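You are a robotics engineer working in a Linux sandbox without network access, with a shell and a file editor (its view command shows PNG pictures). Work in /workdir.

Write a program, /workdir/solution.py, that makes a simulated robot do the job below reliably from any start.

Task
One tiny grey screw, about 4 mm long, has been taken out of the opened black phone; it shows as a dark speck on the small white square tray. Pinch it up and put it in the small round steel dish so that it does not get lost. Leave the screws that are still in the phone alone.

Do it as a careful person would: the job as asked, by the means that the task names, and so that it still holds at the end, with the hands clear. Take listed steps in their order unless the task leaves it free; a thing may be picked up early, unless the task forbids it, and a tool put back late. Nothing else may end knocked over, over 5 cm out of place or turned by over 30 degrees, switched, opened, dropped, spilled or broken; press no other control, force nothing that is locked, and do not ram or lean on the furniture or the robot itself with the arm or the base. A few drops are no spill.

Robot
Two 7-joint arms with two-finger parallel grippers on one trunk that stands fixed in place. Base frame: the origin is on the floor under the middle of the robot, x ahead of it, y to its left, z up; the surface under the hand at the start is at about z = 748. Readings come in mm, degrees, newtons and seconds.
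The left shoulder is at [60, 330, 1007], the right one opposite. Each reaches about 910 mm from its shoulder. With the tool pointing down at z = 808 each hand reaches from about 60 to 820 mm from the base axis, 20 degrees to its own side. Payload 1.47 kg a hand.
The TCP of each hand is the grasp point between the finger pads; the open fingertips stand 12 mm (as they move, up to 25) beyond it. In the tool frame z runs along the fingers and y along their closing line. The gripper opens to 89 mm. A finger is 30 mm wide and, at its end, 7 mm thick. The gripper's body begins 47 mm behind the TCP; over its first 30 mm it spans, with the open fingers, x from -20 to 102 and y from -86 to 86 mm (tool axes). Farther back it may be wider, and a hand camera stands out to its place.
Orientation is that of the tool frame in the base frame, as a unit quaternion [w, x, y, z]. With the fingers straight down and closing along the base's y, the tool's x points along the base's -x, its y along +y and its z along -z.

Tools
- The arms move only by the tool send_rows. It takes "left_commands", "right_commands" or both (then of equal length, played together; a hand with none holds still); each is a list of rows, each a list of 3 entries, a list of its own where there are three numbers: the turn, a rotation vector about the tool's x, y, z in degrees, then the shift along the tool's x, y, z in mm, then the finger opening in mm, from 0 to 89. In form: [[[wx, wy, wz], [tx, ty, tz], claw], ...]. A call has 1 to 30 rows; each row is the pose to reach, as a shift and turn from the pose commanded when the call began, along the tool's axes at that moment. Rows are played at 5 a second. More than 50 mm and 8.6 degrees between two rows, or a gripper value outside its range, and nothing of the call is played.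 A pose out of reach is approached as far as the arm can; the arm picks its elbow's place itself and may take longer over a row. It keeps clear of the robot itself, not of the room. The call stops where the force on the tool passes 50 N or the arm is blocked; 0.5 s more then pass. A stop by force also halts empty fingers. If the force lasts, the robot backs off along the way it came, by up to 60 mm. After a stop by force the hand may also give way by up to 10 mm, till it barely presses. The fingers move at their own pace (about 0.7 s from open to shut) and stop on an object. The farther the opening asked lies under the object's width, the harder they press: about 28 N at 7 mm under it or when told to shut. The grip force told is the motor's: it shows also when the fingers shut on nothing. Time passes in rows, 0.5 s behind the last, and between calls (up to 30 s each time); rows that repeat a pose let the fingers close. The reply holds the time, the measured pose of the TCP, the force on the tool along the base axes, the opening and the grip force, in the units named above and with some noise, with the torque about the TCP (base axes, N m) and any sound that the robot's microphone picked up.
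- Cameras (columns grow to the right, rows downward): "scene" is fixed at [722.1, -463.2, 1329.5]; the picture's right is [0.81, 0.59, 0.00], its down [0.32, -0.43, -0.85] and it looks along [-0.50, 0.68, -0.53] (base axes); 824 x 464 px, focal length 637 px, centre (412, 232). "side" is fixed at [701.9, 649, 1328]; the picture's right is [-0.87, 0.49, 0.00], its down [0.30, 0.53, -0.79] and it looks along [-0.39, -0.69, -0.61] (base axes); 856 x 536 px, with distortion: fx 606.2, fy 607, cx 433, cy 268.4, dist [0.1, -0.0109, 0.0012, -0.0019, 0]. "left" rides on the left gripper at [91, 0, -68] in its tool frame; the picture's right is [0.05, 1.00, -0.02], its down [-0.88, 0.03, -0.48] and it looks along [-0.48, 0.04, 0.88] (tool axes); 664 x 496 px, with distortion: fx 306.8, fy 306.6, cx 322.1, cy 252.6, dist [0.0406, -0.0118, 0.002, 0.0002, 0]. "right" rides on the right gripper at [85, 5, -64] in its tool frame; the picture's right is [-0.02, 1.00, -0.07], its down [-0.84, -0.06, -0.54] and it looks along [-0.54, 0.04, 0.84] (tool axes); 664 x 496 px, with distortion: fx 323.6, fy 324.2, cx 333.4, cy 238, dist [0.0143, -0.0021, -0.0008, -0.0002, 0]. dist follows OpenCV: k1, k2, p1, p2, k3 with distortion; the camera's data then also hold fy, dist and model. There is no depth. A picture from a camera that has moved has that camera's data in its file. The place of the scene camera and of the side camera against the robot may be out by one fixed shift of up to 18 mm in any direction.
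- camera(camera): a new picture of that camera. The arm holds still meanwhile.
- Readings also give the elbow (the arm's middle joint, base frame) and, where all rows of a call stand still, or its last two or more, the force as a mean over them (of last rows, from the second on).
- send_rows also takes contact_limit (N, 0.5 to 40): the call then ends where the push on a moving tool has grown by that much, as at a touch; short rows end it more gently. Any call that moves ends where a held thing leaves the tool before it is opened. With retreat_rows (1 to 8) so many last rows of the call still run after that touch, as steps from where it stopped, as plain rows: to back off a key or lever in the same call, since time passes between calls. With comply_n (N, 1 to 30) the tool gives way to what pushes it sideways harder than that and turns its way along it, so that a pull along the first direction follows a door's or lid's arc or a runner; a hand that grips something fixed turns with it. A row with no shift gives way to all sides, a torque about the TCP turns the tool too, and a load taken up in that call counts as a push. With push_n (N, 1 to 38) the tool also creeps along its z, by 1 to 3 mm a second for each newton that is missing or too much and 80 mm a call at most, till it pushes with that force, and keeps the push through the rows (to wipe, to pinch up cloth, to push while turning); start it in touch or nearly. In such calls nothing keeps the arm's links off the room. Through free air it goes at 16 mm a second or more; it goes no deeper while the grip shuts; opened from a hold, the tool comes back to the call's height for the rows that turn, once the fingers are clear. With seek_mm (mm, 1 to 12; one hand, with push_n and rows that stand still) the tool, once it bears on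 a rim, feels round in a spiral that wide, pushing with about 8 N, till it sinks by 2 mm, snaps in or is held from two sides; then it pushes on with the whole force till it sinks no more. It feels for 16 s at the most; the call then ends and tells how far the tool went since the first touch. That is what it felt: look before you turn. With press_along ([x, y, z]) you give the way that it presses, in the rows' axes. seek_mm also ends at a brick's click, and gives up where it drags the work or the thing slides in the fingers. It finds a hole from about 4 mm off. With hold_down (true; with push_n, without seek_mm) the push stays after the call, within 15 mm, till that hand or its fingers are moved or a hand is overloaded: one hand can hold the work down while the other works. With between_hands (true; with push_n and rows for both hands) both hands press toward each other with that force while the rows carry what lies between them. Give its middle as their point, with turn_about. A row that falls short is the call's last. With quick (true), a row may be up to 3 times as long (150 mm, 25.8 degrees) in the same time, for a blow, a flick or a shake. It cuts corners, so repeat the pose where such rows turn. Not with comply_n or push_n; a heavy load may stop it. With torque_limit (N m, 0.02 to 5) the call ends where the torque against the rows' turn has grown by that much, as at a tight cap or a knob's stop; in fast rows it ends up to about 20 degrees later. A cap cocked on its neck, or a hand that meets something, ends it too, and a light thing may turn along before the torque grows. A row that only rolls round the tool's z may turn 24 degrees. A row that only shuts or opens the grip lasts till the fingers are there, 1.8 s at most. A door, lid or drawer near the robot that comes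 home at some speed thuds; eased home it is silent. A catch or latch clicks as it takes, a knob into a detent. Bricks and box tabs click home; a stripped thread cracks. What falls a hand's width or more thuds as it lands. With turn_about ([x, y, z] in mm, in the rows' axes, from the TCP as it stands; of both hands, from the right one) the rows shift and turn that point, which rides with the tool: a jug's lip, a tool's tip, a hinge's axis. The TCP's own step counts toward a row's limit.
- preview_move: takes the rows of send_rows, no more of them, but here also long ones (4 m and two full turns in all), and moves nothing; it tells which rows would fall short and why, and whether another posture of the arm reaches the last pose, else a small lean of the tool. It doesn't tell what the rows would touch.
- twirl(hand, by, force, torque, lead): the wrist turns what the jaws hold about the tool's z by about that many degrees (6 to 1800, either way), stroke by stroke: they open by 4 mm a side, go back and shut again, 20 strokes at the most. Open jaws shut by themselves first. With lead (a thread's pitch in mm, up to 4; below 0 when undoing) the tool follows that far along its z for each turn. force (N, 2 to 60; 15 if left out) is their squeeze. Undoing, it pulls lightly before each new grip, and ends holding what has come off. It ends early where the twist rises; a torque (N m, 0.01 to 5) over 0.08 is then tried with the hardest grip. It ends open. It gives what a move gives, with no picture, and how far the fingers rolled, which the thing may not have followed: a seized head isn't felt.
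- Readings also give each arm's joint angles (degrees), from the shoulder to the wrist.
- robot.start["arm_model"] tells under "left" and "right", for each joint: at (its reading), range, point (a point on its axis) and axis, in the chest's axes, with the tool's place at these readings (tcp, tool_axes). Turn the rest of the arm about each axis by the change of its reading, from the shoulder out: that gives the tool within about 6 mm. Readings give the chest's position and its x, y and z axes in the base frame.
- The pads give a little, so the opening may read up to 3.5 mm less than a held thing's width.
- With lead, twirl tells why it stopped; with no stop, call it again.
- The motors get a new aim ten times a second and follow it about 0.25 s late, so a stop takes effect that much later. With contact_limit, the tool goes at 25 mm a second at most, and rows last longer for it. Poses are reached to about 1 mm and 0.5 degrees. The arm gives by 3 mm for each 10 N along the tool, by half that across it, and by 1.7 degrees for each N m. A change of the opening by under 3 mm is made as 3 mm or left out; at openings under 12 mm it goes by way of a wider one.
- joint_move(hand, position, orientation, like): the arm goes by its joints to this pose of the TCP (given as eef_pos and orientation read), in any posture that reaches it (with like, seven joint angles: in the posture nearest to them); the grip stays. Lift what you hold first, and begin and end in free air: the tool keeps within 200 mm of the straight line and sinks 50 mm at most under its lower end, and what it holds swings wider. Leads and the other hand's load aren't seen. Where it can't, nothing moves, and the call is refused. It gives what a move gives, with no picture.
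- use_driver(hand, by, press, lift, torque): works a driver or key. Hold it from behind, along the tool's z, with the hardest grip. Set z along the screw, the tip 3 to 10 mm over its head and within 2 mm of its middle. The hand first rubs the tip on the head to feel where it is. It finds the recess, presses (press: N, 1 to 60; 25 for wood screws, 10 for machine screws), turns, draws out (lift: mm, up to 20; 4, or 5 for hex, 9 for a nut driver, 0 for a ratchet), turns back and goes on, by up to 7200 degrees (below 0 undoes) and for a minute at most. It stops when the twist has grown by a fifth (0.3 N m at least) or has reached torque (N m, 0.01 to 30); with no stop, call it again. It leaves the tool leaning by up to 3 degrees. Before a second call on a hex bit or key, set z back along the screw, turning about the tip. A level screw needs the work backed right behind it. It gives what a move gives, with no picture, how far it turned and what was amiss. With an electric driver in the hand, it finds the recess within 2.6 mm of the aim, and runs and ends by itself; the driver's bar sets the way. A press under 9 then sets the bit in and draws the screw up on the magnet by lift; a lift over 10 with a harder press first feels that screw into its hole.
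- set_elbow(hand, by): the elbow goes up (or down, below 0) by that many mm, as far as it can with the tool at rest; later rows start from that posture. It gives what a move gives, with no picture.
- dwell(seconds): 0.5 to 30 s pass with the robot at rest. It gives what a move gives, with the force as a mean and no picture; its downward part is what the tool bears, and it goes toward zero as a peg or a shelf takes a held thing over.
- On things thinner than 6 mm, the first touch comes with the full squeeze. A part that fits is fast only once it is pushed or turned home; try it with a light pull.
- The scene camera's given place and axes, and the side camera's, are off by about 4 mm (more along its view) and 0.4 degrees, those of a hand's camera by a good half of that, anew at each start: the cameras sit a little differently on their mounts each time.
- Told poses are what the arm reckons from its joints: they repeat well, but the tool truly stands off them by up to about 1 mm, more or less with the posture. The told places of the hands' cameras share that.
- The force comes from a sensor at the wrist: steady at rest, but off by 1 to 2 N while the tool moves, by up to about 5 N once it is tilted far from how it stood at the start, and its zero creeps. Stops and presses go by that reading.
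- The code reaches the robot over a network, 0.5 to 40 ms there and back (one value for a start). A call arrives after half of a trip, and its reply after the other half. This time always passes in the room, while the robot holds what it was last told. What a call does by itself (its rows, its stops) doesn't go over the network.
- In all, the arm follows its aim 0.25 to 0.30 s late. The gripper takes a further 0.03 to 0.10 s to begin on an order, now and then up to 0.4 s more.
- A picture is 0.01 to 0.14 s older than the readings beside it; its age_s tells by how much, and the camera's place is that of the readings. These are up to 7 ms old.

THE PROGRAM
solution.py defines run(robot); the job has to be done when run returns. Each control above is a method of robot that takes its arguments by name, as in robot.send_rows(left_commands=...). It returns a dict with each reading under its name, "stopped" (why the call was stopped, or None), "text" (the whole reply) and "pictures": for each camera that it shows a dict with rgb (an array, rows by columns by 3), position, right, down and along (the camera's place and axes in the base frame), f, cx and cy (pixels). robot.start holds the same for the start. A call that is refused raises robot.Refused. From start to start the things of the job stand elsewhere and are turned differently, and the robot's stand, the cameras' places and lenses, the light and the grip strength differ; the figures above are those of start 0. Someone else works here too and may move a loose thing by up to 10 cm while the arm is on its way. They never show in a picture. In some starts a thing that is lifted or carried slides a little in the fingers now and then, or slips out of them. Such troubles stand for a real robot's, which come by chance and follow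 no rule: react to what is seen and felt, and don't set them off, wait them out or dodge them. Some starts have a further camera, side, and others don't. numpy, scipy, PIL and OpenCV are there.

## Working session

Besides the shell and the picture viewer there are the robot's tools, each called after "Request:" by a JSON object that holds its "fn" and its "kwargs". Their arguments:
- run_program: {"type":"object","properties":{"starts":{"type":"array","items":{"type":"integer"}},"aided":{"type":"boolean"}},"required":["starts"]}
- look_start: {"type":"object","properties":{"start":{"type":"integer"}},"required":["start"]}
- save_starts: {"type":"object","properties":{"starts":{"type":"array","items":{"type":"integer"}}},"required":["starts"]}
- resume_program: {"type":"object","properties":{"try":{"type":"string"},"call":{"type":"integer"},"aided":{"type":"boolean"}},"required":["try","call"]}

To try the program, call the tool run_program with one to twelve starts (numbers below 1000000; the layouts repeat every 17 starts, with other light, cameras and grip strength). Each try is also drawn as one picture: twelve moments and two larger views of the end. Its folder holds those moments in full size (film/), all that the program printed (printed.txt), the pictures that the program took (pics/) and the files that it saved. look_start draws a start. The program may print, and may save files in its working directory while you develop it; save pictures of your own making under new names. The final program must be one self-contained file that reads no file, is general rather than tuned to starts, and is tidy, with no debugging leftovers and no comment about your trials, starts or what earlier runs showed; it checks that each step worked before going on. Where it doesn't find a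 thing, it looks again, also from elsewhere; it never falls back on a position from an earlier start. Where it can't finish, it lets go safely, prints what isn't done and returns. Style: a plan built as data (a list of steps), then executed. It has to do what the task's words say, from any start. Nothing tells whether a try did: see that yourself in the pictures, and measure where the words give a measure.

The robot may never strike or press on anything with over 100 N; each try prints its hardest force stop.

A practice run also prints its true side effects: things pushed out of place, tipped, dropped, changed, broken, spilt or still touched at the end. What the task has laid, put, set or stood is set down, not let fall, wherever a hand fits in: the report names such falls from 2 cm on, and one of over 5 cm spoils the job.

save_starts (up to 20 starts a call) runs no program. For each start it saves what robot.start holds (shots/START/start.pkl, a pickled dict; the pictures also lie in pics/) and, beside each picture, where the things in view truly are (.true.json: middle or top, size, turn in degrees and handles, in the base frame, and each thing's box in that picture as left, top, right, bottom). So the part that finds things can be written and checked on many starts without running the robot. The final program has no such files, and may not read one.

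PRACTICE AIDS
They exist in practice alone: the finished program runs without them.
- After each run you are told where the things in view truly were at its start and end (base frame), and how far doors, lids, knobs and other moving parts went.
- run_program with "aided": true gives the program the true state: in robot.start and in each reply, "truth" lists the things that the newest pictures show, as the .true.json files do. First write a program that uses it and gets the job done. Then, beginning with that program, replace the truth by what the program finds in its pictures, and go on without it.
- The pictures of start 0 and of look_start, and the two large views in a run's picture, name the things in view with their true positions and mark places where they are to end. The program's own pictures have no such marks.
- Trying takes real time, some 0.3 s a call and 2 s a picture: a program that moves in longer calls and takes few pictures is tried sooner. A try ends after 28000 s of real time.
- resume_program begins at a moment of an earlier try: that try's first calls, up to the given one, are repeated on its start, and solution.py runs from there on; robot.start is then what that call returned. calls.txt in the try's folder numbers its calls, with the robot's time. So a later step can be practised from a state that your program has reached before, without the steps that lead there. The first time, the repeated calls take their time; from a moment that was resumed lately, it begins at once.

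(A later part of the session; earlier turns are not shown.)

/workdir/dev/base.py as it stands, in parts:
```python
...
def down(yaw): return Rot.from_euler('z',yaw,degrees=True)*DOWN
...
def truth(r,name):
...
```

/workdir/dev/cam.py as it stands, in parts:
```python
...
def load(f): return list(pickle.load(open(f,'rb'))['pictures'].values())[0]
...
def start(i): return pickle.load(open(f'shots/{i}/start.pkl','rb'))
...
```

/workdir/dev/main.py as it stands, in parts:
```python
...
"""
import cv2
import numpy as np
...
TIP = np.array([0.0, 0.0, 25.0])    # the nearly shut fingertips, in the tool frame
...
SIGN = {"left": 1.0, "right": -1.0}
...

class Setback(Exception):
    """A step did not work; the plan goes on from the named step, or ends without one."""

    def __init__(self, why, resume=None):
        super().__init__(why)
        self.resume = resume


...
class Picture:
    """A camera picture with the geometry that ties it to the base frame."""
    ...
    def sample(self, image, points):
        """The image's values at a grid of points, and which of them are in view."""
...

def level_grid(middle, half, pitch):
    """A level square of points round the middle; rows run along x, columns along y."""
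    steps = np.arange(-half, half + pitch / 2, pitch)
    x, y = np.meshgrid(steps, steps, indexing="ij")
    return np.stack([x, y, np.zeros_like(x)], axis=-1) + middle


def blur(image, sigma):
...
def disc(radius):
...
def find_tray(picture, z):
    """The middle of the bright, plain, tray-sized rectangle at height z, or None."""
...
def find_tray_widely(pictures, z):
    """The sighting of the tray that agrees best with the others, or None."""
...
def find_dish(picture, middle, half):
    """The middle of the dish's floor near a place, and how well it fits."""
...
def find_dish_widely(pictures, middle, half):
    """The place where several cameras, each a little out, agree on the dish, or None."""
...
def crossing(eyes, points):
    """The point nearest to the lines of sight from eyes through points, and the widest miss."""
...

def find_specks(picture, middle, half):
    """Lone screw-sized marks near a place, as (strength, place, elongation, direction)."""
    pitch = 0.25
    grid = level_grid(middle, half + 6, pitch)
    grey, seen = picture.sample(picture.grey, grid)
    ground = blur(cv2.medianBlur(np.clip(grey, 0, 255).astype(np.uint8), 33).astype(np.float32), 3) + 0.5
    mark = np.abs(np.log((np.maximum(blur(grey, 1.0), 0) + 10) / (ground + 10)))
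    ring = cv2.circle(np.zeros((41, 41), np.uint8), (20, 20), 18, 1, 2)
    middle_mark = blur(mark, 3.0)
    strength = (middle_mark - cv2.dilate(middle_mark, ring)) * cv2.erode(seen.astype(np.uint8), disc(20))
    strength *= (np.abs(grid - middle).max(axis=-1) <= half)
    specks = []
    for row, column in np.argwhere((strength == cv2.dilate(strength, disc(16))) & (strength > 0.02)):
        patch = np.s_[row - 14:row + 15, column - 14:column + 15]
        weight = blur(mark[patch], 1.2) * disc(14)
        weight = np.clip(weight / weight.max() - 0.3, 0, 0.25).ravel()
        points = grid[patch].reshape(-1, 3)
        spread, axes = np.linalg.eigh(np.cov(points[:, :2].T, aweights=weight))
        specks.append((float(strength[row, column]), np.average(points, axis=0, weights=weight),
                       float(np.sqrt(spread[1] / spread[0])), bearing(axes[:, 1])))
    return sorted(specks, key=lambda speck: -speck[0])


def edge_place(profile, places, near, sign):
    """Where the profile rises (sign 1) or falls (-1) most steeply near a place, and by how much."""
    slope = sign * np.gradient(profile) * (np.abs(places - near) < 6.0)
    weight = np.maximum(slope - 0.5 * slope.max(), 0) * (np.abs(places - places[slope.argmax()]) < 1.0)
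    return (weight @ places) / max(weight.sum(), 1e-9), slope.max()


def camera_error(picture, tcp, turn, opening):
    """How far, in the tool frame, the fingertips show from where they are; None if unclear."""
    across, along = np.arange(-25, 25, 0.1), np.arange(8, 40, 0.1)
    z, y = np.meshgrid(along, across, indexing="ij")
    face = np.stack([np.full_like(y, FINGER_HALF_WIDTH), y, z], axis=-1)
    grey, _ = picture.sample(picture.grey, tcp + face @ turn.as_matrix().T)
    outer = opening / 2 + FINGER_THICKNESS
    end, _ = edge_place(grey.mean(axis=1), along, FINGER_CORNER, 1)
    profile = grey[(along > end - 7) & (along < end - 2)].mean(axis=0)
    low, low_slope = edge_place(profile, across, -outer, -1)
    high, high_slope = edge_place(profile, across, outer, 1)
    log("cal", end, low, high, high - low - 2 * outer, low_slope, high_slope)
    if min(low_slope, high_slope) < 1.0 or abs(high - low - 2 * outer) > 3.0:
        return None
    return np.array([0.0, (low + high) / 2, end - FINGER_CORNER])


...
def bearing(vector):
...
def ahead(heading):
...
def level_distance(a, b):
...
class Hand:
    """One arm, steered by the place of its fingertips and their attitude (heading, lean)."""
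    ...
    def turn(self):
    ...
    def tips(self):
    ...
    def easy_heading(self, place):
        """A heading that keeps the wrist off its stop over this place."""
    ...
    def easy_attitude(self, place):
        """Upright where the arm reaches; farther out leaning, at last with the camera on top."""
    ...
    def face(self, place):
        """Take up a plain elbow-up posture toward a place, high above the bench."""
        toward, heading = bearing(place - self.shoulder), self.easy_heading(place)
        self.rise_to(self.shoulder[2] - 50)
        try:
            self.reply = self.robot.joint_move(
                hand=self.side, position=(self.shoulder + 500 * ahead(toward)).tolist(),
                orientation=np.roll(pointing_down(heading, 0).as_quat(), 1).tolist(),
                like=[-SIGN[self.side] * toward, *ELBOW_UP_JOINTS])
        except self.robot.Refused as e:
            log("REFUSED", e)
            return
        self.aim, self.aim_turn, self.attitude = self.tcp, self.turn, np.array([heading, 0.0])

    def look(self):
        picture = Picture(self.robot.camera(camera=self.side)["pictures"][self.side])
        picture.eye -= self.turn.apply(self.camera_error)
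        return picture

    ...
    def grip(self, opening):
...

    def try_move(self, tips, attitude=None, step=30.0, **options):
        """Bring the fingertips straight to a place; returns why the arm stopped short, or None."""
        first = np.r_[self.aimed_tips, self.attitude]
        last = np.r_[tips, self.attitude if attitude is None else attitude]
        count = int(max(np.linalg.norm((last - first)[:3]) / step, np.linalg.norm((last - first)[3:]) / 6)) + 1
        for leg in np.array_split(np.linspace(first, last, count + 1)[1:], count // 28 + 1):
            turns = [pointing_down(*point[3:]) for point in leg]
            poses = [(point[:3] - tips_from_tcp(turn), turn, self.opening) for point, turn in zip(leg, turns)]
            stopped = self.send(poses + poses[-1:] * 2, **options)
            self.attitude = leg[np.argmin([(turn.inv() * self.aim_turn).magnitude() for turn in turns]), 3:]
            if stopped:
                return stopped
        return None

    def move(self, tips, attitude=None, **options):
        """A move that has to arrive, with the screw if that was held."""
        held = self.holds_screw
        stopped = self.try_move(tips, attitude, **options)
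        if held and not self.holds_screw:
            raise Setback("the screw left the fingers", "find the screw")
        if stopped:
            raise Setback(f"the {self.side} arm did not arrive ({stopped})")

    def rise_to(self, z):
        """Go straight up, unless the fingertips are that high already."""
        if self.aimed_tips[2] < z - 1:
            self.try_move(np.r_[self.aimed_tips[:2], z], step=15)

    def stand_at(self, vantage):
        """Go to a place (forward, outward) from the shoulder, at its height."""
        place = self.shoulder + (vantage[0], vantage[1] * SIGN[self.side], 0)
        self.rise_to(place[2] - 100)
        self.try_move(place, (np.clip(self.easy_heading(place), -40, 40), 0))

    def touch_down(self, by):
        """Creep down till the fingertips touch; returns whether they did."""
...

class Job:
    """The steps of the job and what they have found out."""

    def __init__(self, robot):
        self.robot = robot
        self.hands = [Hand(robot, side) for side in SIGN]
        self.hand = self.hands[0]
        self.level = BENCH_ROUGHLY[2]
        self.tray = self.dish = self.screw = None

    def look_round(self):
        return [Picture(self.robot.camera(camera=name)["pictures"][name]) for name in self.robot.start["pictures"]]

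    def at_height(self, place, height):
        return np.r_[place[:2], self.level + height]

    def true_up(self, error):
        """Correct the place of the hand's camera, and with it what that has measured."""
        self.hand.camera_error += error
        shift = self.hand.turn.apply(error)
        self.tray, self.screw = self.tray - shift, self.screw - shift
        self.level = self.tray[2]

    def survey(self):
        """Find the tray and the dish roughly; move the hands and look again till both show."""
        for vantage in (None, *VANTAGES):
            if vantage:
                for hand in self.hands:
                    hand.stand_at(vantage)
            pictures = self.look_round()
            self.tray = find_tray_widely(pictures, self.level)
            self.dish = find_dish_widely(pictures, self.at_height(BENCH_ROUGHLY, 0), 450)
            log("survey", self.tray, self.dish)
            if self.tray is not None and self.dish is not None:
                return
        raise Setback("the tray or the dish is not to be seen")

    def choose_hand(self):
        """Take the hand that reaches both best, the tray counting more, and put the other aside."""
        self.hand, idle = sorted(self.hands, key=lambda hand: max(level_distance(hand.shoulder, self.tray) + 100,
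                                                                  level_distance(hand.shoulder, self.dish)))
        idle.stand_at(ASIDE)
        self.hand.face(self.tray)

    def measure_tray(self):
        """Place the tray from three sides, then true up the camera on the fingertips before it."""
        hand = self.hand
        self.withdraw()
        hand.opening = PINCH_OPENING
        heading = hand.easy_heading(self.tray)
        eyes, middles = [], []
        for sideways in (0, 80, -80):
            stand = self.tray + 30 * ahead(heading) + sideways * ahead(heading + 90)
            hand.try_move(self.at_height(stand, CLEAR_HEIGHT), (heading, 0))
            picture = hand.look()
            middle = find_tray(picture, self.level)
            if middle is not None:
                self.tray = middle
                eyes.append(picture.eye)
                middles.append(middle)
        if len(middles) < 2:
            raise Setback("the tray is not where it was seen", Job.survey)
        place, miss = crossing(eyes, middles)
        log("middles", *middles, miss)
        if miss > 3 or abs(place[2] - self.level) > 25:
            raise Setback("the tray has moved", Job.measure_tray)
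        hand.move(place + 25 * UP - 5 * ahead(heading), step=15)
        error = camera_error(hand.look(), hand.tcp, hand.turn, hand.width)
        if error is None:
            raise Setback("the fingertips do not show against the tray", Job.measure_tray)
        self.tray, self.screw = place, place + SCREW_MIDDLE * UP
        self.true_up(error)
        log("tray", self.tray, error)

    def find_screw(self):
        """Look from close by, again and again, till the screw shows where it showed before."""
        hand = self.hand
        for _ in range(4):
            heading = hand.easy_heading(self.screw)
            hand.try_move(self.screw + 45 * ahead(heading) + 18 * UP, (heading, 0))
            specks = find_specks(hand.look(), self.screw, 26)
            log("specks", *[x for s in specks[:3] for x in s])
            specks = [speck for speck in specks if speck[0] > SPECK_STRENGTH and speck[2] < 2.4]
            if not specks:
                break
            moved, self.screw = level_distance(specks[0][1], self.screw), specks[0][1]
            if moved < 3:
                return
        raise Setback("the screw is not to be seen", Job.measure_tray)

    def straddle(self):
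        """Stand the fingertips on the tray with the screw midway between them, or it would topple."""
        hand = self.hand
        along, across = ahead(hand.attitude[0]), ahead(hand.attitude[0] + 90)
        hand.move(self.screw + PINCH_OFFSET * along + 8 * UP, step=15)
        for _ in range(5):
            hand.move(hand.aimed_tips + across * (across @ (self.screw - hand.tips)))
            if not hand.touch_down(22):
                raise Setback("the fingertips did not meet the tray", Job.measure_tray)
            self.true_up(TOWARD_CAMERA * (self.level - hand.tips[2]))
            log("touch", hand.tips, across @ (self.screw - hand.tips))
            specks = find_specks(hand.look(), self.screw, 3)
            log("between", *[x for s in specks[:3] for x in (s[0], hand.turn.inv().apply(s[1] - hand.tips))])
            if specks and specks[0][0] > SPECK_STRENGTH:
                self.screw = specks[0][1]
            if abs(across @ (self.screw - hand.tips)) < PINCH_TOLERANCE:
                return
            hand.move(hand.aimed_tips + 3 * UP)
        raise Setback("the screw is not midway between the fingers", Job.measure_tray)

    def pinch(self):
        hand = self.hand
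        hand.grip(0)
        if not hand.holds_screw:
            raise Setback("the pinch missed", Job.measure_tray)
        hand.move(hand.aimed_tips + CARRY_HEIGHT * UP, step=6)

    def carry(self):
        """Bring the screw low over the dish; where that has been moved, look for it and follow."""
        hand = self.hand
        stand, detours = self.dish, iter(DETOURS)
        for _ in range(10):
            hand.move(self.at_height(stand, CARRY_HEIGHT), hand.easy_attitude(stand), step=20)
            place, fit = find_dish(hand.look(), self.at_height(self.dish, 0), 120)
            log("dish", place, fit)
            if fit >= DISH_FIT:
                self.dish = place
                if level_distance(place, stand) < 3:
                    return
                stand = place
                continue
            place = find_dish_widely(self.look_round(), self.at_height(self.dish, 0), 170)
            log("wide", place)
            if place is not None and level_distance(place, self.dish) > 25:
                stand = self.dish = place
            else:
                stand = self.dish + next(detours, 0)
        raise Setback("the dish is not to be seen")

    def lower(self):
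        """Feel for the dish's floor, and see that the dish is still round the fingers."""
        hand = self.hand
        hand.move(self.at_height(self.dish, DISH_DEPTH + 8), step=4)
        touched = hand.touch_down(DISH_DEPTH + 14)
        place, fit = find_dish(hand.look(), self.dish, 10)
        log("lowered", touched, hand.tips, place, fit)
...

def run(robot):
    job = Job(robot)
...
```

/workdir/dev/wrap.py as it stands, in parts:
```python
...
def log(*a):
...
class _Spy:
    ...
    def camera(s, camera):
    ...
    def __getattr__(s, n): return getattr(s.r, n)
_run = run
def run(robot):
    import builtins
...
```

View /workdir/dev/m.png

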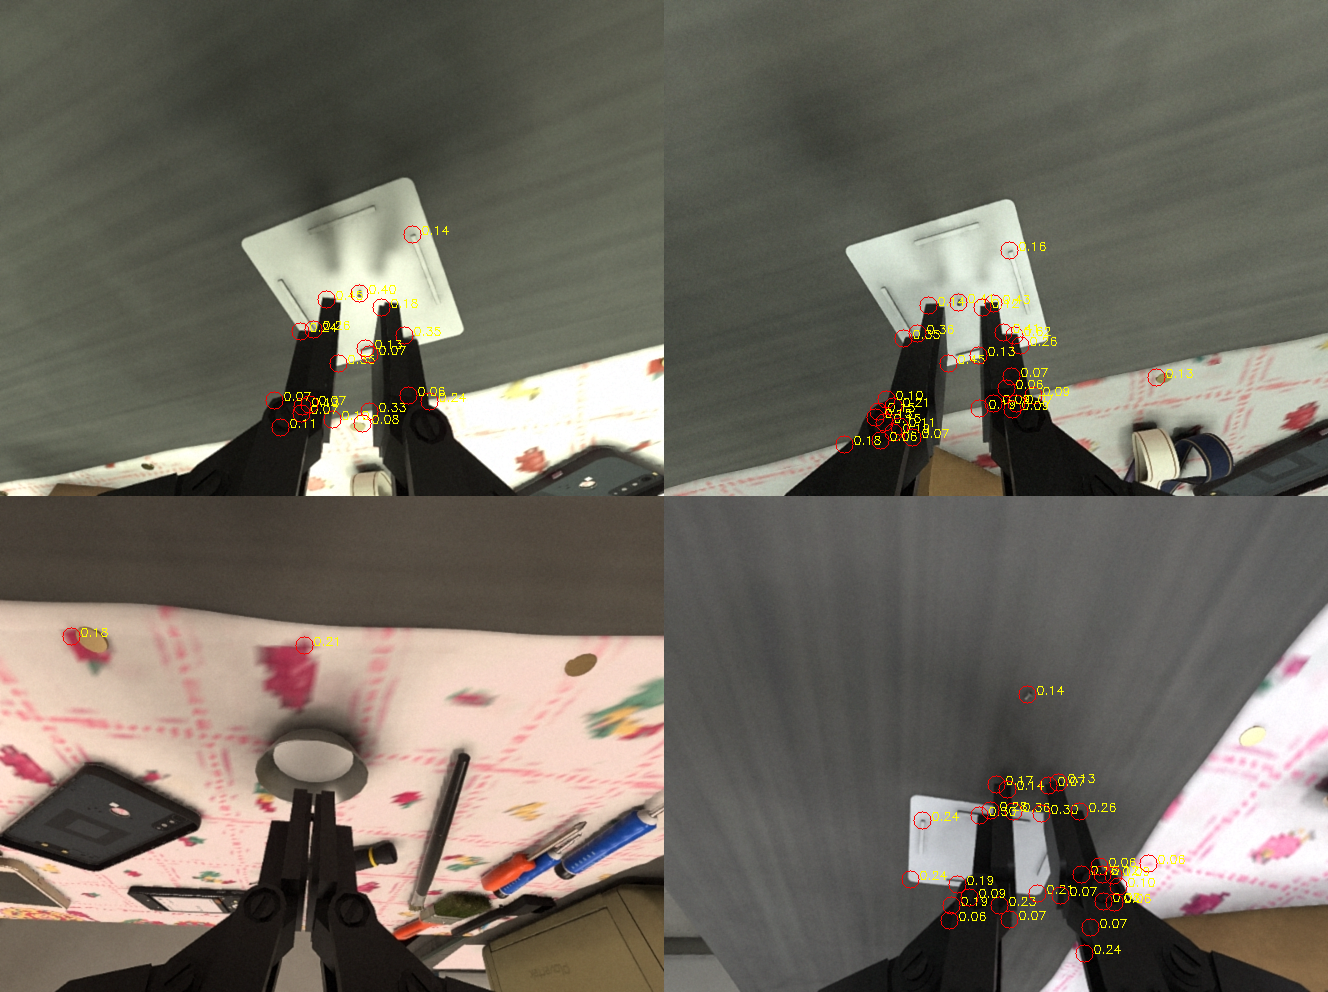

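```bash
cd /workdir && cat > dev/off3.py <<'E'
import sys,glob,pickle,re,numpy as np,cv2
from multiprocessing import Pool
sys.path.insert(0,'dev')
import main as M
from main import *
def feats(picture, middle, half):
    pitch = 0.25
    grid = level_grid(middle, half + 6, pitch)
    grey, seen = picture.sample(picture.grey, grid)
    ground = blur(cv2.medianBlur(np.clip(grey, 0, 255).astype(np.uint8), 33).astype(np.float32), 3) + 0.5
    mark = np.abs(np.log((np.maximum(blur(grey, 1.0), 0) + 10) / (ground + 10)))
    ring = cv2.circle(np.zeros((41, 41), np.uint8), (20, 20), 18, 1, 2)
    mm = blur(mark, 3.0); rm=cv2.dilate(mm, ring)
    lg=np.log(np.maximum(blur(grey,2.0),0)+10); rough=cv2.morphologyEx(lg,cv2.MORPH_GRADIENT,ring)
    out=[]
    for st,pl,e,_ in find_specks(picture,middle,half):
        r,c=np.round((pl-grid[0,0])[:2]/pitch).astype(int)
        if st>0.05: out.append((pl,st,e,rm[r,c],rough[r,c]))
    return out
def job(f):
    s=pickle.load(open(f,'rb')); 
    if 'state' not in s: return []
    side=list(s['pictures'])[0]
    if side not in SIGN: return []
    T={t['name']:t for t in s['truth']}
    if 'loose screw' not in T or 'battery tray' not in T: return []
    st=s['state']; turn=Rotation.from_quat(np.roll(st[side+'_orientation'],-1)); tips=np.array(st[side+'_eef_pos'])+turn.apply(TIP)
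    z=T['battery tray']['centre'][2]; sc=np.array(T['loose screw']['centre'])
    if not 16<tips[2]-z<29: return []
    mid=tips+turn.apply([45,0,0]); mid[2]=z+1.5
    if level_distance(mid,sc)>30: return []
    out=[]
    for pl,*ft in feats(Picture(s['pictures'][side]),mid,70):
        if turn.inv().apply(pl-tips)[0]<19: continue
        out.append([level_distance(pl,sc)<6, level_distance(sc,np.array(T['battery tray']['centre'])), T['loose screw']['tilt'],*ft])
    return out
if __name__=='__main__':
    cv2.setNumThreads(1)
    fs=sorted(glob.glob('runs/01[1-9]_*/snap*.pkl'))
    A=np.array(sum(Pool(8).map(job,fs),[]),float); np.save('dev/feat.npy',A)
    np.set_printoptions(precision=2,suppress=True,linewidth=150)
    for nm,m in [('standing mid',(A[:,0]==1)&(A[:,1]<5)&(A[:,2]<5)),('tray other',(A[:,0]==1)&(A[:,1]<50)&(A[:,2]>5)),('bench',(A[:,0]==1)&(A[:,1]>60)),('false',A[:,0]==0)]:
        B=A[m]; print(nm,len(B))
        for k,v in [('st',B[:,3]),('el',B[:,4]),('ring/st',B[:,5]/B[:,3]),('rough/st',B[:,6]/B[:,3])]: print('  ',k,np.percentile(v,[0,2,10,50,90,98,100]))
E
python dev/off3.py
```

```text
standing mid 34
   st [0.13 0.13 0.16 0.27 0.35 0.37 0.37]
   el [1.08 1.12 1.21 1.43 1.67 1.89 2.07]
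   ring/st [0.06 0.06 0.08 0.12 0.23 0.26 0.28]
   rough/st [0.18 0.19 0.22 0.38 1.38 1.77 1.96]
tray other 112
   st [0.16 0.2  0.25 0.3  0.37 0.39 0.41]
   el [1.17 1.22 1.56 1.86 2.12 2.2  2.4 ]
   ring/st [0.05 0.05 0.06 0.09 0.15 0.39 1.2 ]
   rough/st [0.11 0.13 0.15 0.42 0.86 1.15 3.03]
bench 52
   st [0.13 0.13 0.14 0.27 0.46 0.5  0.59]
   el [1.04 1.05 1.13 1.71 2.44 2.64 2.96]
   ring/st [0.06 0.06 0.08 0.17 0.31 0.49 0.51]
   rough/st [0.19 0.24 0.3  0.64 0.86 1.06 1.19]
false 360
   st [0.05 0.05 0.07 0.25 0.28 0.29 0.3 ]
   el [1.21 2.35 2.58 2.72 3.1  4.29 5.49]
   ring/st [0.46 0.49 0.55 0.67 1.92 3.5  6.3 ]
   rough/st [ 2.23  3.56  3.86  4.28  4.94  8.27 22.43]
```

```bash
cd /workdir && python - <<'E'
s=open('dev/main.py').read()
def between(a,b,new):
    global s
    i=s.index(a); j=s.index(b,i) if b else len(s)
    s=s[:i]+new+s[j:]
def rep(a,b):
    global s
    assert s.count(a)==1,a
    s=s.replace(a,b)

between('import cv2','class Setback','''from collections import namedtuple

import cv2
import numpy as np
from scipy.spatial.transform import Rotation

# The things.
BENCH_ROUGHLY = np.array([550.0, 0.0, 748.0])   # the middle of what the arms can reach
TRAY_SIDES = (78.0, 89.0)
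DISH_RIM_RADIUS, DISH_FLOOR_RADIUS, DISH_DEPTH = 26.3, 20.0, 11.5
SCREW_MIDDLE = 2.0                  # its height over what it rests on
SCREW_WIDTHS = (0.8, 5.0)           # the openings that mean it is in the fingers

# What counts as seen.
DISH_FIT, DISH_FIT_ROUND_FINGERS = 0.56, 0.4
SPECK_STRENGTH, SPECK_STRENGTH_IN_DISH = 0.06, 0.26
MOST_CLUTTER = 0.4                  # other marks round a lone speck, as a share of its strength

# The fingers.
TIP = np.array([0.0, 0.0, 25.0])    # the nearly shut fingertips, in the tool frame
TOWARD_CAMERA = np.array([0.8, 0.0, -1.0])      # from the fingertips, in the tool frame
FINGER_HALF_WIDTH, FINGER_THICKNESS = 15.0, 7.0
FINGER_CORNER = 23.5                # where the side of a finger that faces the camera ends
PINCH_OPENING, RELEASE_OPENING = 14.0, 8.0
PINCH_OFFSETS = (4.0, 11.0)         # from the pads' middle toward the camera: upright, leaning
PINCH_TOLERANCES = (2.5, 0.6)       # along the pads and between them
PINCH_RAISE = 1.3                   # lifts the pads' edges over a screw that lies on its side
TOUCH_FORCE = 2.0

# The arms.
SIGN = {"left": 1.0, "right": -1.0}
UP = np.array([0.0, 0.0, 1.0])
LOOK_HEIGHT, CARRY_HEIGHT, CLEAR_HEIGHT = 20.0, 32.0, 120.0
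UPRIGHT_REACH, REACH_PER_DEGREE = 680.0, 4.2
MOST_LEAN_CAMERA_BELOW, MOST_LEAN = 24.0, 45.0
ELBOW_UP_JOINTS = (0.0, 0.0, 105.0, 0.0, 75.0, -155.0)    # from the second to the seventh
ASIDE = (280, 130)                  # forward and outward from the shoulder
VANTAGES = (ASIDE, (450, -130), (280, -150), (480, 0))
DETOURS = np.array([(-80, 0, 0), (40, 0, 0), (-40, 70, 0), (-40, -70, 0)], float)
MOST_SETBACKS = 5

Speck = namedtuple("Speck", "strength clutter place")


''')

between('def find_specks','def edge_place','''def find_specks(picture, middle, radius):
    """The screw-sized marks, dark or light, within a radius of a place."""
    pitch = 0.25
    grid = level_grid(middle, radius + 8, pitch)
    grey, seen = picture.sample(picture.grey, grid)
    grey = np.clip(grey, 0, 255)
    ground = blur(cv2.medianBlur(grey.astype(np.uint8), 33).astype(np.float32), 3) + 0.5
    mark = np.abs(np.log((blur(grey, 1.0) + 10) / (ground + 10)))
    ring = cv2.circle(np.zeros((41, 41), np.uint8), (20, 20), 18, 1, 2)
    here = blur(mark, 3.0)
    round_about = cv2.dilate(here, ring)
    strength = (here - round_about) * cv2.erode(seen.astype(np.uint8), disc(20))
    peaks = (strength == cv2.dilate(strength, disc(16))) & (strength > SPECK_STRENGTH)
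    specks = []
    for row, column in np.argwhere(peaks & (np.linalg.norm(grid - middle, axis=-1) <= radius)):
        patch = np.s_[row - 14:row + 15, column - 14:column + 15]
        weight = blur(mark[patch], 1.2) * disc(14)
        weight = np.clip(weight / weight.max() - 0.3, 0, 0.25).ravel()
        specks.append(Speck(strength[row, column], round_about[row, column] / strength[row, column],
                            np.average(grid[patch].reshape(-1, 3), axis=0, weights=weight)))
    return specks


def strongest(specks):
    return max(specks, key=lambda speck: speck.strength)


''')
rep('''    log("cal", end, low, high, high - low - 2 * outer, low_slope, high_slope)\n''','')
rep('''        except self.robot.Refused as e:
            log("REFUSED", e)
            return
''','''        except self.robot.Refused:
            return
''')
between('    def move(self, tips','    def rise_to','''    def try_reach(self, tips):
        """Like try_move, in the attitude that suits the place; turns right round only closer in."""
        heading, lean = self.easy_attitude(tips)
        stopped = None
        if abs(heading - self.attitude[0]) > 100:
            near = self.shoulder + (UPRIGHT_REACH - 60) * ahead(bearing(tips - self.shoulder))
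            near[2] = tips[2]
            stopped = self.try_move(near, (self.attitude[0], 0)) or self.try_move(near, (heading, 0))
        return stopped or self.try_move(tips, (heading, lean))

''')
rep("attitude=None, step=30.0, **options","attitude=None, step=20.0, **options")
rep("self.try_move(place, (np.clip(self.easy_heading(place), -40, 40), 0))","self.try_move(place, (np.clip(self.easy_heading(place), -40, 40), 0), step=30)")

between('class Job:','def run(robot)','''class Job:
    """The steps of the job and what they have found out."""

    def __init__(self, robot):
        self.robot = robot
        self.hands = [Hand(robot, side) for side in SIGN]
        self.hand = self.hands[0]
        self.level = BENCH_ROUGHLY[2]
        self.tray = self.dish = self.screw = None
        self.may_have_toppled = False

    def at_height(self, place, height):
        return np.r_[place[:2], self.level + height]

    def go(self, motion, *arguments, **options):
        """Make a motion of the hand that has to arrive, with the screw if that is held."""
        held = self.hand.holds_screw
        stopped = motion(*arguments, **options)
        if held:
            self.screw = self.at_height(self.hand.tips, SCREW_MIDDLE)
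            if not self.hand.holds_screw:
                raise Setback("the screw has left the fingers", Job.check)
        if stopped:
            raise Setback(f"the {self.hand.side} arm did not arrive ({stopped})")

    def go_over(self, place, height):
        self.go(self.hand.try_reach, self.at_height(place, height))

    def ease_to(self, height):
        """Go gently straight up or down."""
        self.go(self.hand.try_move, self.at_height(self.hand.aimed_tips, height), step=5)

    def look_round(self):
        return [take_picture(self.robot, name) for name in self.robot.start["pictures"]]

    def look_closely(self, place, radius):
        """The specks round a place, seen with the fingers just beyond it."""
        stand = place + 45 * ahead(self.hand.easy_heading(place))
        self.hand.try_reach(self.at_height(stand, LOOK_HEIGHT))
        return find_specks(self.hand.look(), place, radius)

    def true_up(self, error):
        """Correct the place of the hand's camera, and with it what that has measured."""
        self.hand.camera_error += error
        shift = self.hand.turn.apply(error)
        self.tray, self.screw = self.tray - shift, self.screw - shift
        self.level = self.tray[2]

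    def survey(self):
        """Find the tray and the dish roughly; move the hands and look again till both show."""
        for vantage in (None, *VANTAGES):
            if vantage:
                for hand in self.hands:
                    hand.stand_at(vantage)
            pictures = self.look_round()
            self.tray = find_tray_widely(pictures, self.level)
            self.dish = find_dish_widely(pictures, self.at_height(BENCH_ROUGHLY, 0), 450)
            if self.tray is not None and self.dish is not None:
                return
        raise Setback("the tray or the dish is not to be seen")

    def choose_hand(self):
        """Take the hand that reaches both best, the tray counting more; put the other aside."""
        def stretch(hand):
            return max(level_distance(hand.shoulder, self.tray) + 100,
                       level_distance(hand.shoulder, self.dish))

        self.hand, idle = sorted(self.hands, key=stretch)
        idle.stand_at(ASIDE)
        self.hand.face(self.tray)

    def measure_tray(self):
        """Place the tray from three sides, then true up the camera on the fingertips before it."""
        hand = self.hand
        self.withdraw()
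        hand.opening = PINCH_OPENING
        heading = hand.easy_heading(self.tray)
        eyes, middles = [], []
        for sideways in (0, 80, -80):
            stand = self.tray + 30 * ahead(heading) + sideways * ahead(heading + 90)
            hand.try_move(self.at_height(stand, CLEAR_HEIGHT), (heading, 0), step=30)
            picture = hand.look()
            middle = find_tray(picture, self.level)
            if middle is not None:
                self.tray = middle
                eyes.append(picture.eye)
                middles.append(middle)
        if len(middles) < 2:
            raise Setback("the tray is not where it was seen", Job.survey)
        place, miss = crossing(eyes, middles)
        if miss > 3 or abs(place[2] - self.level) > 25:
            raise Setback("the tray has moved", Job.measure_tray)
        self.tray, self.screw, self.level = place, place + SCREW_MIDDLE * UP, place[2]
        self.go_over(place - 5 * ahead(heading), LOOK_HEIGHT + 5)
        error = camera_error(hand.look(), hand.tcp, hand.turn, hand.width)
        if error is None:
            raise Setback("the fingertips do not show against the tray", Job.measure_tray)
        self.true_up(error)

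    def find_screw(self):
        """Look for a lone speck where the screw should be, else round about; then face it."""
        self.hand.opening = PINCH_OPENING
        expected = self.screw
        for places in ([expected], [expected + 40 * ahead(turn) for turn in range(0, 360, 60)]):
            specks = [speck for place in places for speck in self.look_closely(place, 26)
                      if speck.clutter < MOST_CLUTTER
                      and level_distance(speck.place, self.dish) > DISH_RIM_RADIUS]
            if specks and level_distance(strongest(specks).place, expected) > 3:
                specks = self.look_closely(strongest(specks).place, 3)
            if specks:
                self.screw = strongest(specks).place
                return
        raise Setback("the screw is not to be seen", Job.measure_tray)

    def straddle(self):
        """Stand the fingertips down with the screw midway between them, lest one tip it over."""
        hand = self.hand
        heading, lean = hand.easy_attitude(self.screw)
        axes = np.array([ahead(heading), ahead(heading + 90)])
        offset = np.interp(lean, (0, 6), PINCH_OFFSETS) * axes[0]
        self.go_over(self.screw + offset, LOOK_HEIGHT)
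        for _ in range(6):
            self.go(hand.try_move, hand.aimed_tips + (self.screw + offset - hand.tips) * (1, 1, 0))
            if not hand.touch_down(LOOK_HEIGHT + 12) or hand.tips[2] > self.level + 6:
                raise Setback("the fingertips are not down beside the screw", Job.measure_tray)
            too_high = self.level - hand.tips[2]
            self.true_up(TOWARD_CAMERA * too_high / hand.turn.apply(TOWARD_CAMERA)[2])
            specks = find_specks(hand.look(), self.screw, 3)
            if specks:
                self.screw = strongest(specks).place
            if (np.abs(axes @ (self.screw + offset - hand.tips)) < PINCH_TOLERANCES).all():
                return
            self.ease_to(4)
        raise Setback("the screw is not midway between the fingers", Job.measure_tray)

    def pinch(self):
        """Shut the fingers and lift.

        The pads end short of the fingertips and would ride up on a toppled screw with a jolt.
        So once it has been handled they shut higher, where they meet it only if it stands.
        """
        if self.may_have_toppled:
            self.ease_to(PINCH_RAISE)
        self.may_have_toppled = True
        self.hand.grip(0)
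        if not self.hand.holds_screw:
            raise Setback("the pinch missed", Job.measure_tray)
        self.ease_to(CARRY_HEIGHT)

    def go_to_dish(self):
        """Bring the fingertips over the dish; where that has been moved, look for it and follow."""
        stand, detours = self.dish, iter(DETOURS)
        for _ in range(10):
            self.go_over(stand, CARRY_HEIGHT)
            place, fit = find_dish(self.hand.look(), self.at_height(self.dish, 0), 120)
            if fit >= DISH_FIT:
                self.dish = place
                if level_distance(place, stand) < 3:
                    return
                stand = place
                continue
            place = find_dish_widely(self.look_round(), self.at_height(self.dish, 0), 170)
            if place is not None and level_distance(place, self.dish) > 25:
                stand = self.dish = place
            else:
                stand = self.dish + next(detours, 0)
        raise Setback("the dish is not to be seen")

    def lower(self):
        """Feel for the dish's floor, and see that the dish is still round the fingers."""
        hand = self.hand
        self.ease_to(DISH_DEPTH + 8)
        on_floor = hand.touch_down(DISH_DEPTH + 14) and hand.tips[2] < self.level + DISH_DEPTH - 2
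        place, fit = find_dish(hand.look(), self.dish, 10)
        if not on_floor or fit < DISH_FIT_ROUND_FINGERS or level_distance(place, hand.tips) > 8:
            self.ease_to(CARRY_HEIGHT)
            raise Setback("the fingertips are not on the dish's floor", Job.go_to_dish)

    def let_go(self):
        hand = self.hand
        hand.try_move(hand.aimed_tips + 1.5 * UP)
        hand.grip(RELEASE_OPENING)
        if hand.width < SCREW_WIDTHS[1]:
            raise Setback("the fingers did not open", Job.let_go)
        self.ease_to(CARRY_HEIGHT)

    def check(self):
        """Look for the screw on the dish's floor, from other sides too if need be."""
        hand = self.hand
        hand.rise_to(self.level + CARRY_HEIGHT)
        self.go_to_dish()
        for detour in (0, *DETOURS / 4):
            hand.try_move(self.at_height(self.dish + detour, CARRY_HEIGHT))
            picture = hand.look()
            place, fit = find_dish(picture, self.dish, 120)
            if fit >= DISH_FIT:
                self.dish = place
                specks = find_specks(picture, place, DISH_FLOOR_RADIUS)
                if specks and strongest(specks).strength > SPECK_STRENGTH_IN_DISH:
                    return
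        raise Setback("the screw does not show in the dish", Job.find_screw)

    def withdraw(self):
        self.hand.rise_to(self.level + CLEAR_HEIGHT)

    def give_up(self):
        """Set the screw back on the tray if it is still held, and take the hand away."""
        hand = self.hand
        if hand.holds_screw:
            hand.rise_to(self.level + CARRY_HEIGHT)
            hand.try_reach(self.at_height(self.tray, CARRY_HEIGHT))
            hand.touch_down(CARRY_HEIGHT + 6)
            hand.grip(RELEASE_OPENING)
        self.withdraw()


PLAN = [
    ("survey the bench", Job.survey),
    ("choose a hand", Job.choose_hand),
    ("measure the tray", Job.measure_tray),
    ("find the screw", Job.find_screw),
    ("set the fingers round it", Job.straddle),
    ("pinch it up", Job.pinch),
    ("carry it over the dish", Job.go_to_dish),
    ("lower it into the dish", Job.lower),
    ("let go", Job.let_go),
    ("see that it is in the dish", Job.check),
    ("withdraw", Job.withdraw),
]


''')
rep('''def level_grid(''','''def take_picture(robot, camera):
    return Picture(robot.camera(camera=camera)["pictures"][camera])


def level_grid(''')
rep('''picture = Picture(self.robot.camera(camera=self.side)["pictures"][self.side])''','''picture = take_picture(self.robot, self.side)''')
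open('dev/main.py','w').write(s)
w=open('dev/wrap.py').read()
w=w.replace('_run = run\n','''def _spyf(name, fmt):
    f = globals()[name]
    def g(*a, **k):
        r = f(*a, **k); log(name, *fmt(r, *a)); return r
    globals()[name] = g
_spyf("find_specks", lambda r, p, m, rad: [rad] + [x for s in sorted(r, key=lambda s: -s.strength)[:3] for x in s])
_spyf("find_dish", lambda r, p, m, half: [half, *r])
_spyf("find_dish_widely", lambda r, *a: [r])
_spyf("find_tray_widely", lambda r, *a: [r])
_spyf("crossing", lambda r, *a: r)
_spyf("camera_error", lambda r, *a: [r])
def _spys(name):
    f = getattr(Job, name)
    def g(j):
        if name in _BEFORE: _BEFORE[name](j)
        f(j); h = j.hand
        log("STEP", name, h.side, "tips", h.tips, "att", h.attitude, "level", j.level, "rel", None if j.screw is None else h.turn.inv().apply(j.screw - h.tips))
    setattr(Job, name, g); return g
_BEFORE = {}
PLAN = [(n, _spys(f.__name__)) for n, f in PLAN]
_run = run
''')
open('dev/wrap.py','w').write(w)
E
grep -n "log(" dev/main.py | grep -v np.log
cat > dev/expE.py <<'E'

# fault injection, chosen by the layout
def _once(name, f):
    def g(j): _BEFORE.pop(name); log("INJECT", name); f(j)
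    _BEFORE[name] = g
def _force(side):
    def choose(j):
        j.hand, idle = sorted(j.hands, key=lambda h: h.side != side); idle.stand_at(ASIDE); j.hand.face(j.tray)
    PLAN[1] = ("choose", choose)
_run0 = _run
def _run(robot):
    x, y = robot.truth["battery tray"]["centre"][:2]
    if abs(x - 465) < 2 and abs(y + 121) < 2:      # layout 3: far dish, flipped hand, raised pinch
        _force("right"); _once("pinch", lambda j: setattr(j, "may_have_toppled", True))
    if abs(x - 458) < 2:                           # layout 6: far tray, leaning pinch, dish thought elsewhere
        _force("left"); _once("go_to_dish", lambda j: setattr(j, "dish", j.dish + (-85, 50, 0)))
    if abs(x - 417) < 2:                           # layout 2: tray thought elsewhere, twice
        _once("measure_tray", lambda j: setattr(j, "tray", j.tray + (-70, 70, 0)))
        _once("find_screw", lambda j: (setattr(j, "tray", j.tray + (30, -35, 0)), setattr(j, "screw", j.screw + (30, -35, 0))))
        _once("lower", lambda j: (setattr(j, "dish", j.dish + (-10, 25, 0)), j.go_over(j.dish, CARRY_HEIGHT)))
    _run0(robot)
E
cat dev/main.py dev/wrap.py dev/expE.py > solution.py; python -m pyflakes dev/main.py 2>&1 | head; python -c "import solution"
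```

```text
python3.13: No module named pyflakes
```

Request:
{"fn": "run_program", "kwargs": {"starts": [105,6,2], "aided": true}}

```text
start 105: the program ran to its end; ended at 156 s after 123 calls; force stops 0; side effects: none; picture: runs/020_start105/film.png
truly, at the start (base frame, mm): screw dish middle [787.0, 92.0, 765.0], turned -55.0 degrees; battery tray middle [465.0, -121.0, 758.0], turned 97.0 degrees; bottle cap middle [568.0, 477.0, 893.0], turned 64.0 degrees; distilled water bottle middle [568.0, 477.0, 827.0], turned 64.0 degrees; blue cross screwdriver middle [752.0, 291.0, 764.0], turned -134.0 degrees; orange screwdriver middle [769.0, 235.0, 764.0], turned -165.0 degrees; blue star screwdriver middle [787.0, 276.0, 764.0], turned -160.0 degrees
truly, at the end (base frame, mm): loose screw middle [474.0, -22.0, 758.0], turned 67.0 degrees; screw dish middle [787.0, 92.0, 765.0], turned -55.0 degrees; battery tray middle [464.0, -123.0, 758.0], turned 97.0 degrees; bottle cap middle [568.0, 477.0, 893.0], turned 64.0 degrees; swabs drawer middle [349.0, 680.0, 879.0], slid to -0.0 (shut 0.0, open 90.0); wrist strap middle [791.0, -181.0, 766.0], its own corners [[865.0, -185.0, 765.0], [863.0, -165.0, 765.0], [863.0, -165.0, 763.0], [865.0, -185.0, 763.0]], 54% lying open; cameras drawer middle [349.0, 680.0, 827.0], slid to 0.0 (shut 0.0, open 90.0); phone middle [765.0, -314.0, 797.0], turned 136.0 degrees; wrist strap middle [800.0, -158.0, 764.0], its own corners [[865.0, -178.0, 760.0], [868.0, -156.0, 760.0], [868.0, -157.0, 759.0], [865.0, -178.0, 759.0]], 61% lying open; batteries drawer middle [464.0, 694.0, 879.0], slid to 0.0 (shut 0.0, open 90.0); phone middle [772.0, -322.0, 798.0], turned 136.0 degrees;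 distilled water bottle middle [568.0, 477.0, 827.0], turned 64.0 degrees; key tag middle [812.0, -185.0, 759.0], turned to -0.3 degrees (shut -85.0, open 85.0); phone middle [782.0, -326.0, 798.0], turned 136.0 degrees; phone middle [789.0, -333.0, 798.0], turned 136.0 degrees; back cover middle [809.0, -59.0, 762.0], turned -134.0 degrees
truly, parts that move: swabs drawer slides from 0 (shut) to 90 (open) mm: -0 at the start, -0 to -0 on the way, -0 at the end; cameras drawer slides from 0 (shut) to 90 (open) mm: 0 at the start, 0 to 0 on the way, 0 at the end; batteries drawer slides from 0 (shut) to 90 (open) mm: 0 at the start, 0 to 0 on the way, 0 at the end; boards drawer slides from 0 (shut) to 90 (open) mm: 0 at the start, 0 to 0 on the way, 0 at the end; keys drawer slides from 0 (shut) to 90 (open) mm: 0 at the start, 0 to 0 on the way, 0 at the end; speakers drawer slides from 0 (shut) to 90 (open) mm: -0 at the start, -0 to -0 on the way, -0 at the end; bath lid turns from 0 (shut) to 100 (open) degrees: -0 at the start, -0 to -0 on the way, -0 at the end; key tag turns from -85 (shut) to 85 (open) degrees: -0.3 at the start, -0.3 to -0.3 on the way, -0.3 at the end
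pinch it up: the pinch missed
pinch it up: the pinch missed
pinch it up: the pinch missed
pinch it up: the pinch missed
pinch it up: the pinch missed
find the screw: the screw is not to be seen
Not done: find the screw, set the fingers round it, pinch it up, carry it over the dish, lower it into the dish, let go, see that it is in the dish

start 6: the program ran to its end; ended at 63 s after 43 calls; force stops 0; side effects: none; picture: runs/020_start6/film.png
truly, at the start (base frame, mm): screw dish middle [653.0, 105.0, 760.0], turned 83.0 degrees; phone middle [693.0, -262.0, 793.0], turned 97.0 degrees; phone middle [696.0, -272.0, 794.0], turned 97.0 degrees; battery tray middle [458.0, -254.0, 754.0], turned 92.0 degrees; phone middle [702.0, -280.0, 794.0], turned 97.0 degrees; phone middle [705.0, -289.0, 794.0], turned 97.0 degrees; phone frame middle [711.0, -297.0, 794.0], turned 97.0 degrees; phone middle [720.0, -306.0, 790.0], turned 97.0 degrees; phone middle [729.0, -321.0, 795.0], turned 97.0 degrees; phone middle [731.0, -311.0, 789.0], turned 97.0 degrees; phone screen middle [733.0, -325.0, 792.0], turned 96.0 degrees; phone middle [733.0, -333.0, 793.0], turned 97.0 degrees; wrist strap middle [671.0, -156.0, 762.0], its own corners [[744.0, -166.0, 761.0], [743.0, -146.0, 761.0], [743.0, -146.0, 759.0], [744.0, -166.0, 759.0]], 54% lying open; glitter phone middle [760.0, -385.0, 837.0], turned 118.0 degrees; phone middle [745.0, -351.0, 794.0], turned 97.0 degrees; phone middle [752.0, -336.0, 794.0], turned 97.0 degrees
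truly, at the end (base frame, mm): loose screw middle [644.0, 103.0, 760.0], turned 122.0 degrees; screw dish middle [653.0, 104.0, 760.0], turned 82.0 degrees; black screwdriver middle [754.0, 112.0, 761.0], turned -102.0 degrees; long brush middle [716.0, 210.0, 759.0], turned 12.0 degrees; back cover middle [698.0, -36.0, 758.0], turned -139.0 degrees; orange screwdriver middle [700.0, 260.0, 760.0], turned -178.0 degrees; board cover middle [832.0, 45.0, 761.0], turned 40.0 degrees; blue star screwdriver middle [708.0, 291.0, 760.0], turned -177.0 degrees; swivel cap middle [769.0, 293.0, 760.0], turned to 0.0 degrees (shut 0.0, open 360.0); open phone middle [863.0, 9.0, 757.0], turned 40.0 degrees; tweezer leg middle [880.0, 143.0, 759.0], turned to -0.0 degrees (shut 0.0, open 4.0); tweezers middle [889.0, 142.0, 755.0], turned 14.0 degrees; blue cross screwdriver middle [709.0, 323.0, 760.0], turned -156.0 degrees; wrist strap middle [681.0, -134.0, 760.0], its own corners [[745.0, -159.0, 756.0], [749.0, -138.0, 756.0], [749.0, -138.0, 755.0], [745.0, -159.0, 755.0]], 61% lying open; phone battery middle [871.0, 0.0, 760.0], turned 40.0 degrees; wrist strap middle [671.0, -156.0, 762.0], its own corners [[744.0, -166.0, 761.0], [743.0, -146.0, 761.0], [743.0, -146.0, 759.0], [744.0, -166.0, 759.0]], 54% lying open
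truly, parts that move: swivel cap turns from 0 (shut) to 360 (open) degrees: 0 at the start, 0 to 0 on the way, 0 at the end; key tag turns from -85 (shut) to 85 (open) degrees: -0.3 at the start, -0.3 to -0.3 on the way, -0.3 at the end; tweezer leg turns from 0 (shut) to 4 (open) degrees: -0 at the start, -0 to -0 on the way, -0 at the end; swivel cap turns from 0 (shut) to 360 (open) degrees: 0 at the start, 0 to 0 on the way, 0 at the end; swivel cap turns from 0 (shut) to 360 (open) degrees: 0 at the start, 0 to 0 on the way, 0 at the end
Done: the screw is in the dish.

start 2: the program ran to its end; ended at 81 s after 66 calls; force stops 0; side effects: none; picture: runs/020_start2/film.png
truly, at the start (base frame, mm): screw dish middle [534.0, 31.0, 763.0], turned 71.0 degrees; battery tray middle [417.0, 117.0, 756.0], turned 88.0 degrees; bottle cap middle [574.0, 472.0, 891.0], turned 83.0 degrees; wrist strap middle [622.0, -185.0, 764.0], its own corners [[694.0, -200.0, 763.0], [695.0, -180.0, 763.0], [695.0, -180.0, 762.0], [694.0, -200.0, 762.0]], 54% lying open; wrist strap middle [634.0, -164.0, 763.0], its own corners [[696.0, -193.0, 759.0], [702.0, -173.0, 759.0], [702.0, -173.0, 757.0], [696.0, -193.0, 757.0]], 61% lying open; key tag middle [642.0, -193.0, 758.0], turned to -0.3 degrees (shut -85.0, open 85.0); back cover middle [659.0, -67.0, 760.0], turned -143.0 degrees; phone middle [545.0, -373.0, 795.0], turned 152.0 degrees; distilled water bottle middle [574.0, 472.0, 825.0], turned 83.0 degrees; phone middle [555.0, -378.0, 796.0], turned 152.0 degrees; phone middle [565.0, -377.0, 796.0], turned 152.0 degrees; phone middle [574.0, -381.0, 796.0], turned 152.0 degrees; phone frame middle [584.0, -381.0, 796.0], turned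 152.0 degrees; key ring middle [706.0, -190.0, 758.0], turned 84.0 degrees; phone middle [596.0, -380.0, 792.0], turned 152.0 degrees; phone middle [606.0, -375.0, 791.0], turned 152.0 degrees
truly, at the end (base frame, mm): loose screw middle [531.0, 29.0, 762.0], turned 91.0 degrees; screw dish middle [534.0, 30.0, 763.0], turned 72.0 degrees; battery tray middle [417.0, 117.0, 756.0], turned 88.0 degrees; back cover middle [659.0, -67.0, 760.0], turned -143.0 degrees; swivel cap middle [678.0, 129.0, 763.0], turned to 0.0 degrees (shut 0.0, open 360.0); black screwdriver middle [715.0, 67.0, 763.0], turned -60.0 degrees; wrist strap middle [634.0, -164.0, 763.0], its own corners [[696.0, -193.0, 759.0], [702.0, -173.0, 759.0], [702.0, -173.0, 757.0], [696.0, -193.0, 757.0]], 61% lying open; long brush middle [697.0, 176.0, 762.0], turned 7.0 degrees; wrist strap middle [622.0, -185.0, 764.0], its own corners [[694.0, -200.0, 763.0], [695.0, -180.0, 763.0], [695.0, -180.0, 762.0], [694.0, -200.0, 762.0]], 54% lying open; key tag middle [642.0, -193.0, 758.0], turned to -0.3 degrees (shut -85.0, open 85.0); orange screwdriver middle [662.0, 243.0, 762.0], turned 157.0 degrees; key ring middle [706.0, -190.0, 758.0], turned 84.0 degrees; blue star screwdriver middle [696.0, 257.0, 762.0], turned 178.0 degrees; phone middle [545.0, -373.0, 795.0], turned 152.0 degrees; phone middle [555.0, -378.0, 796.0], turned 152.0 degrees; phone middle [565.0, -377.0, 796.0], turned 152.0 degrees
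truly, parts that move: key tag turns from -85 (shut) to 85 (open) degrees: -0.3 at the start, -0.3 to -0.3 on the way, -0.3 at the end; swivel cap turns from 0 (shut) to 360 (open) degrees: 0 at the start, 0 to 0 on the way, 0 at the end; swivel cap turns from 0 (shut) to 360 (open) degrees: 0 at the start, 0 to 0 on the way, 0 at the end; swivel cap turns from 0 (shut) to 360 (open) degrees: -0 at the start, -0 to -0 on the way, -0 at the end; swivel cap turns from 0 (shut) to 360 (open) degrees: 0 at the start, 0 to 0 on the way, 0 at the end; tweezer leg turns from 0 (shut) to 4 (open) degrees: -0 at the start, -0 to -0 on the way, -0 at the end
lower it into the dish: the fingertips are not on the dish's floor
Done: the screw is in the dish.
```

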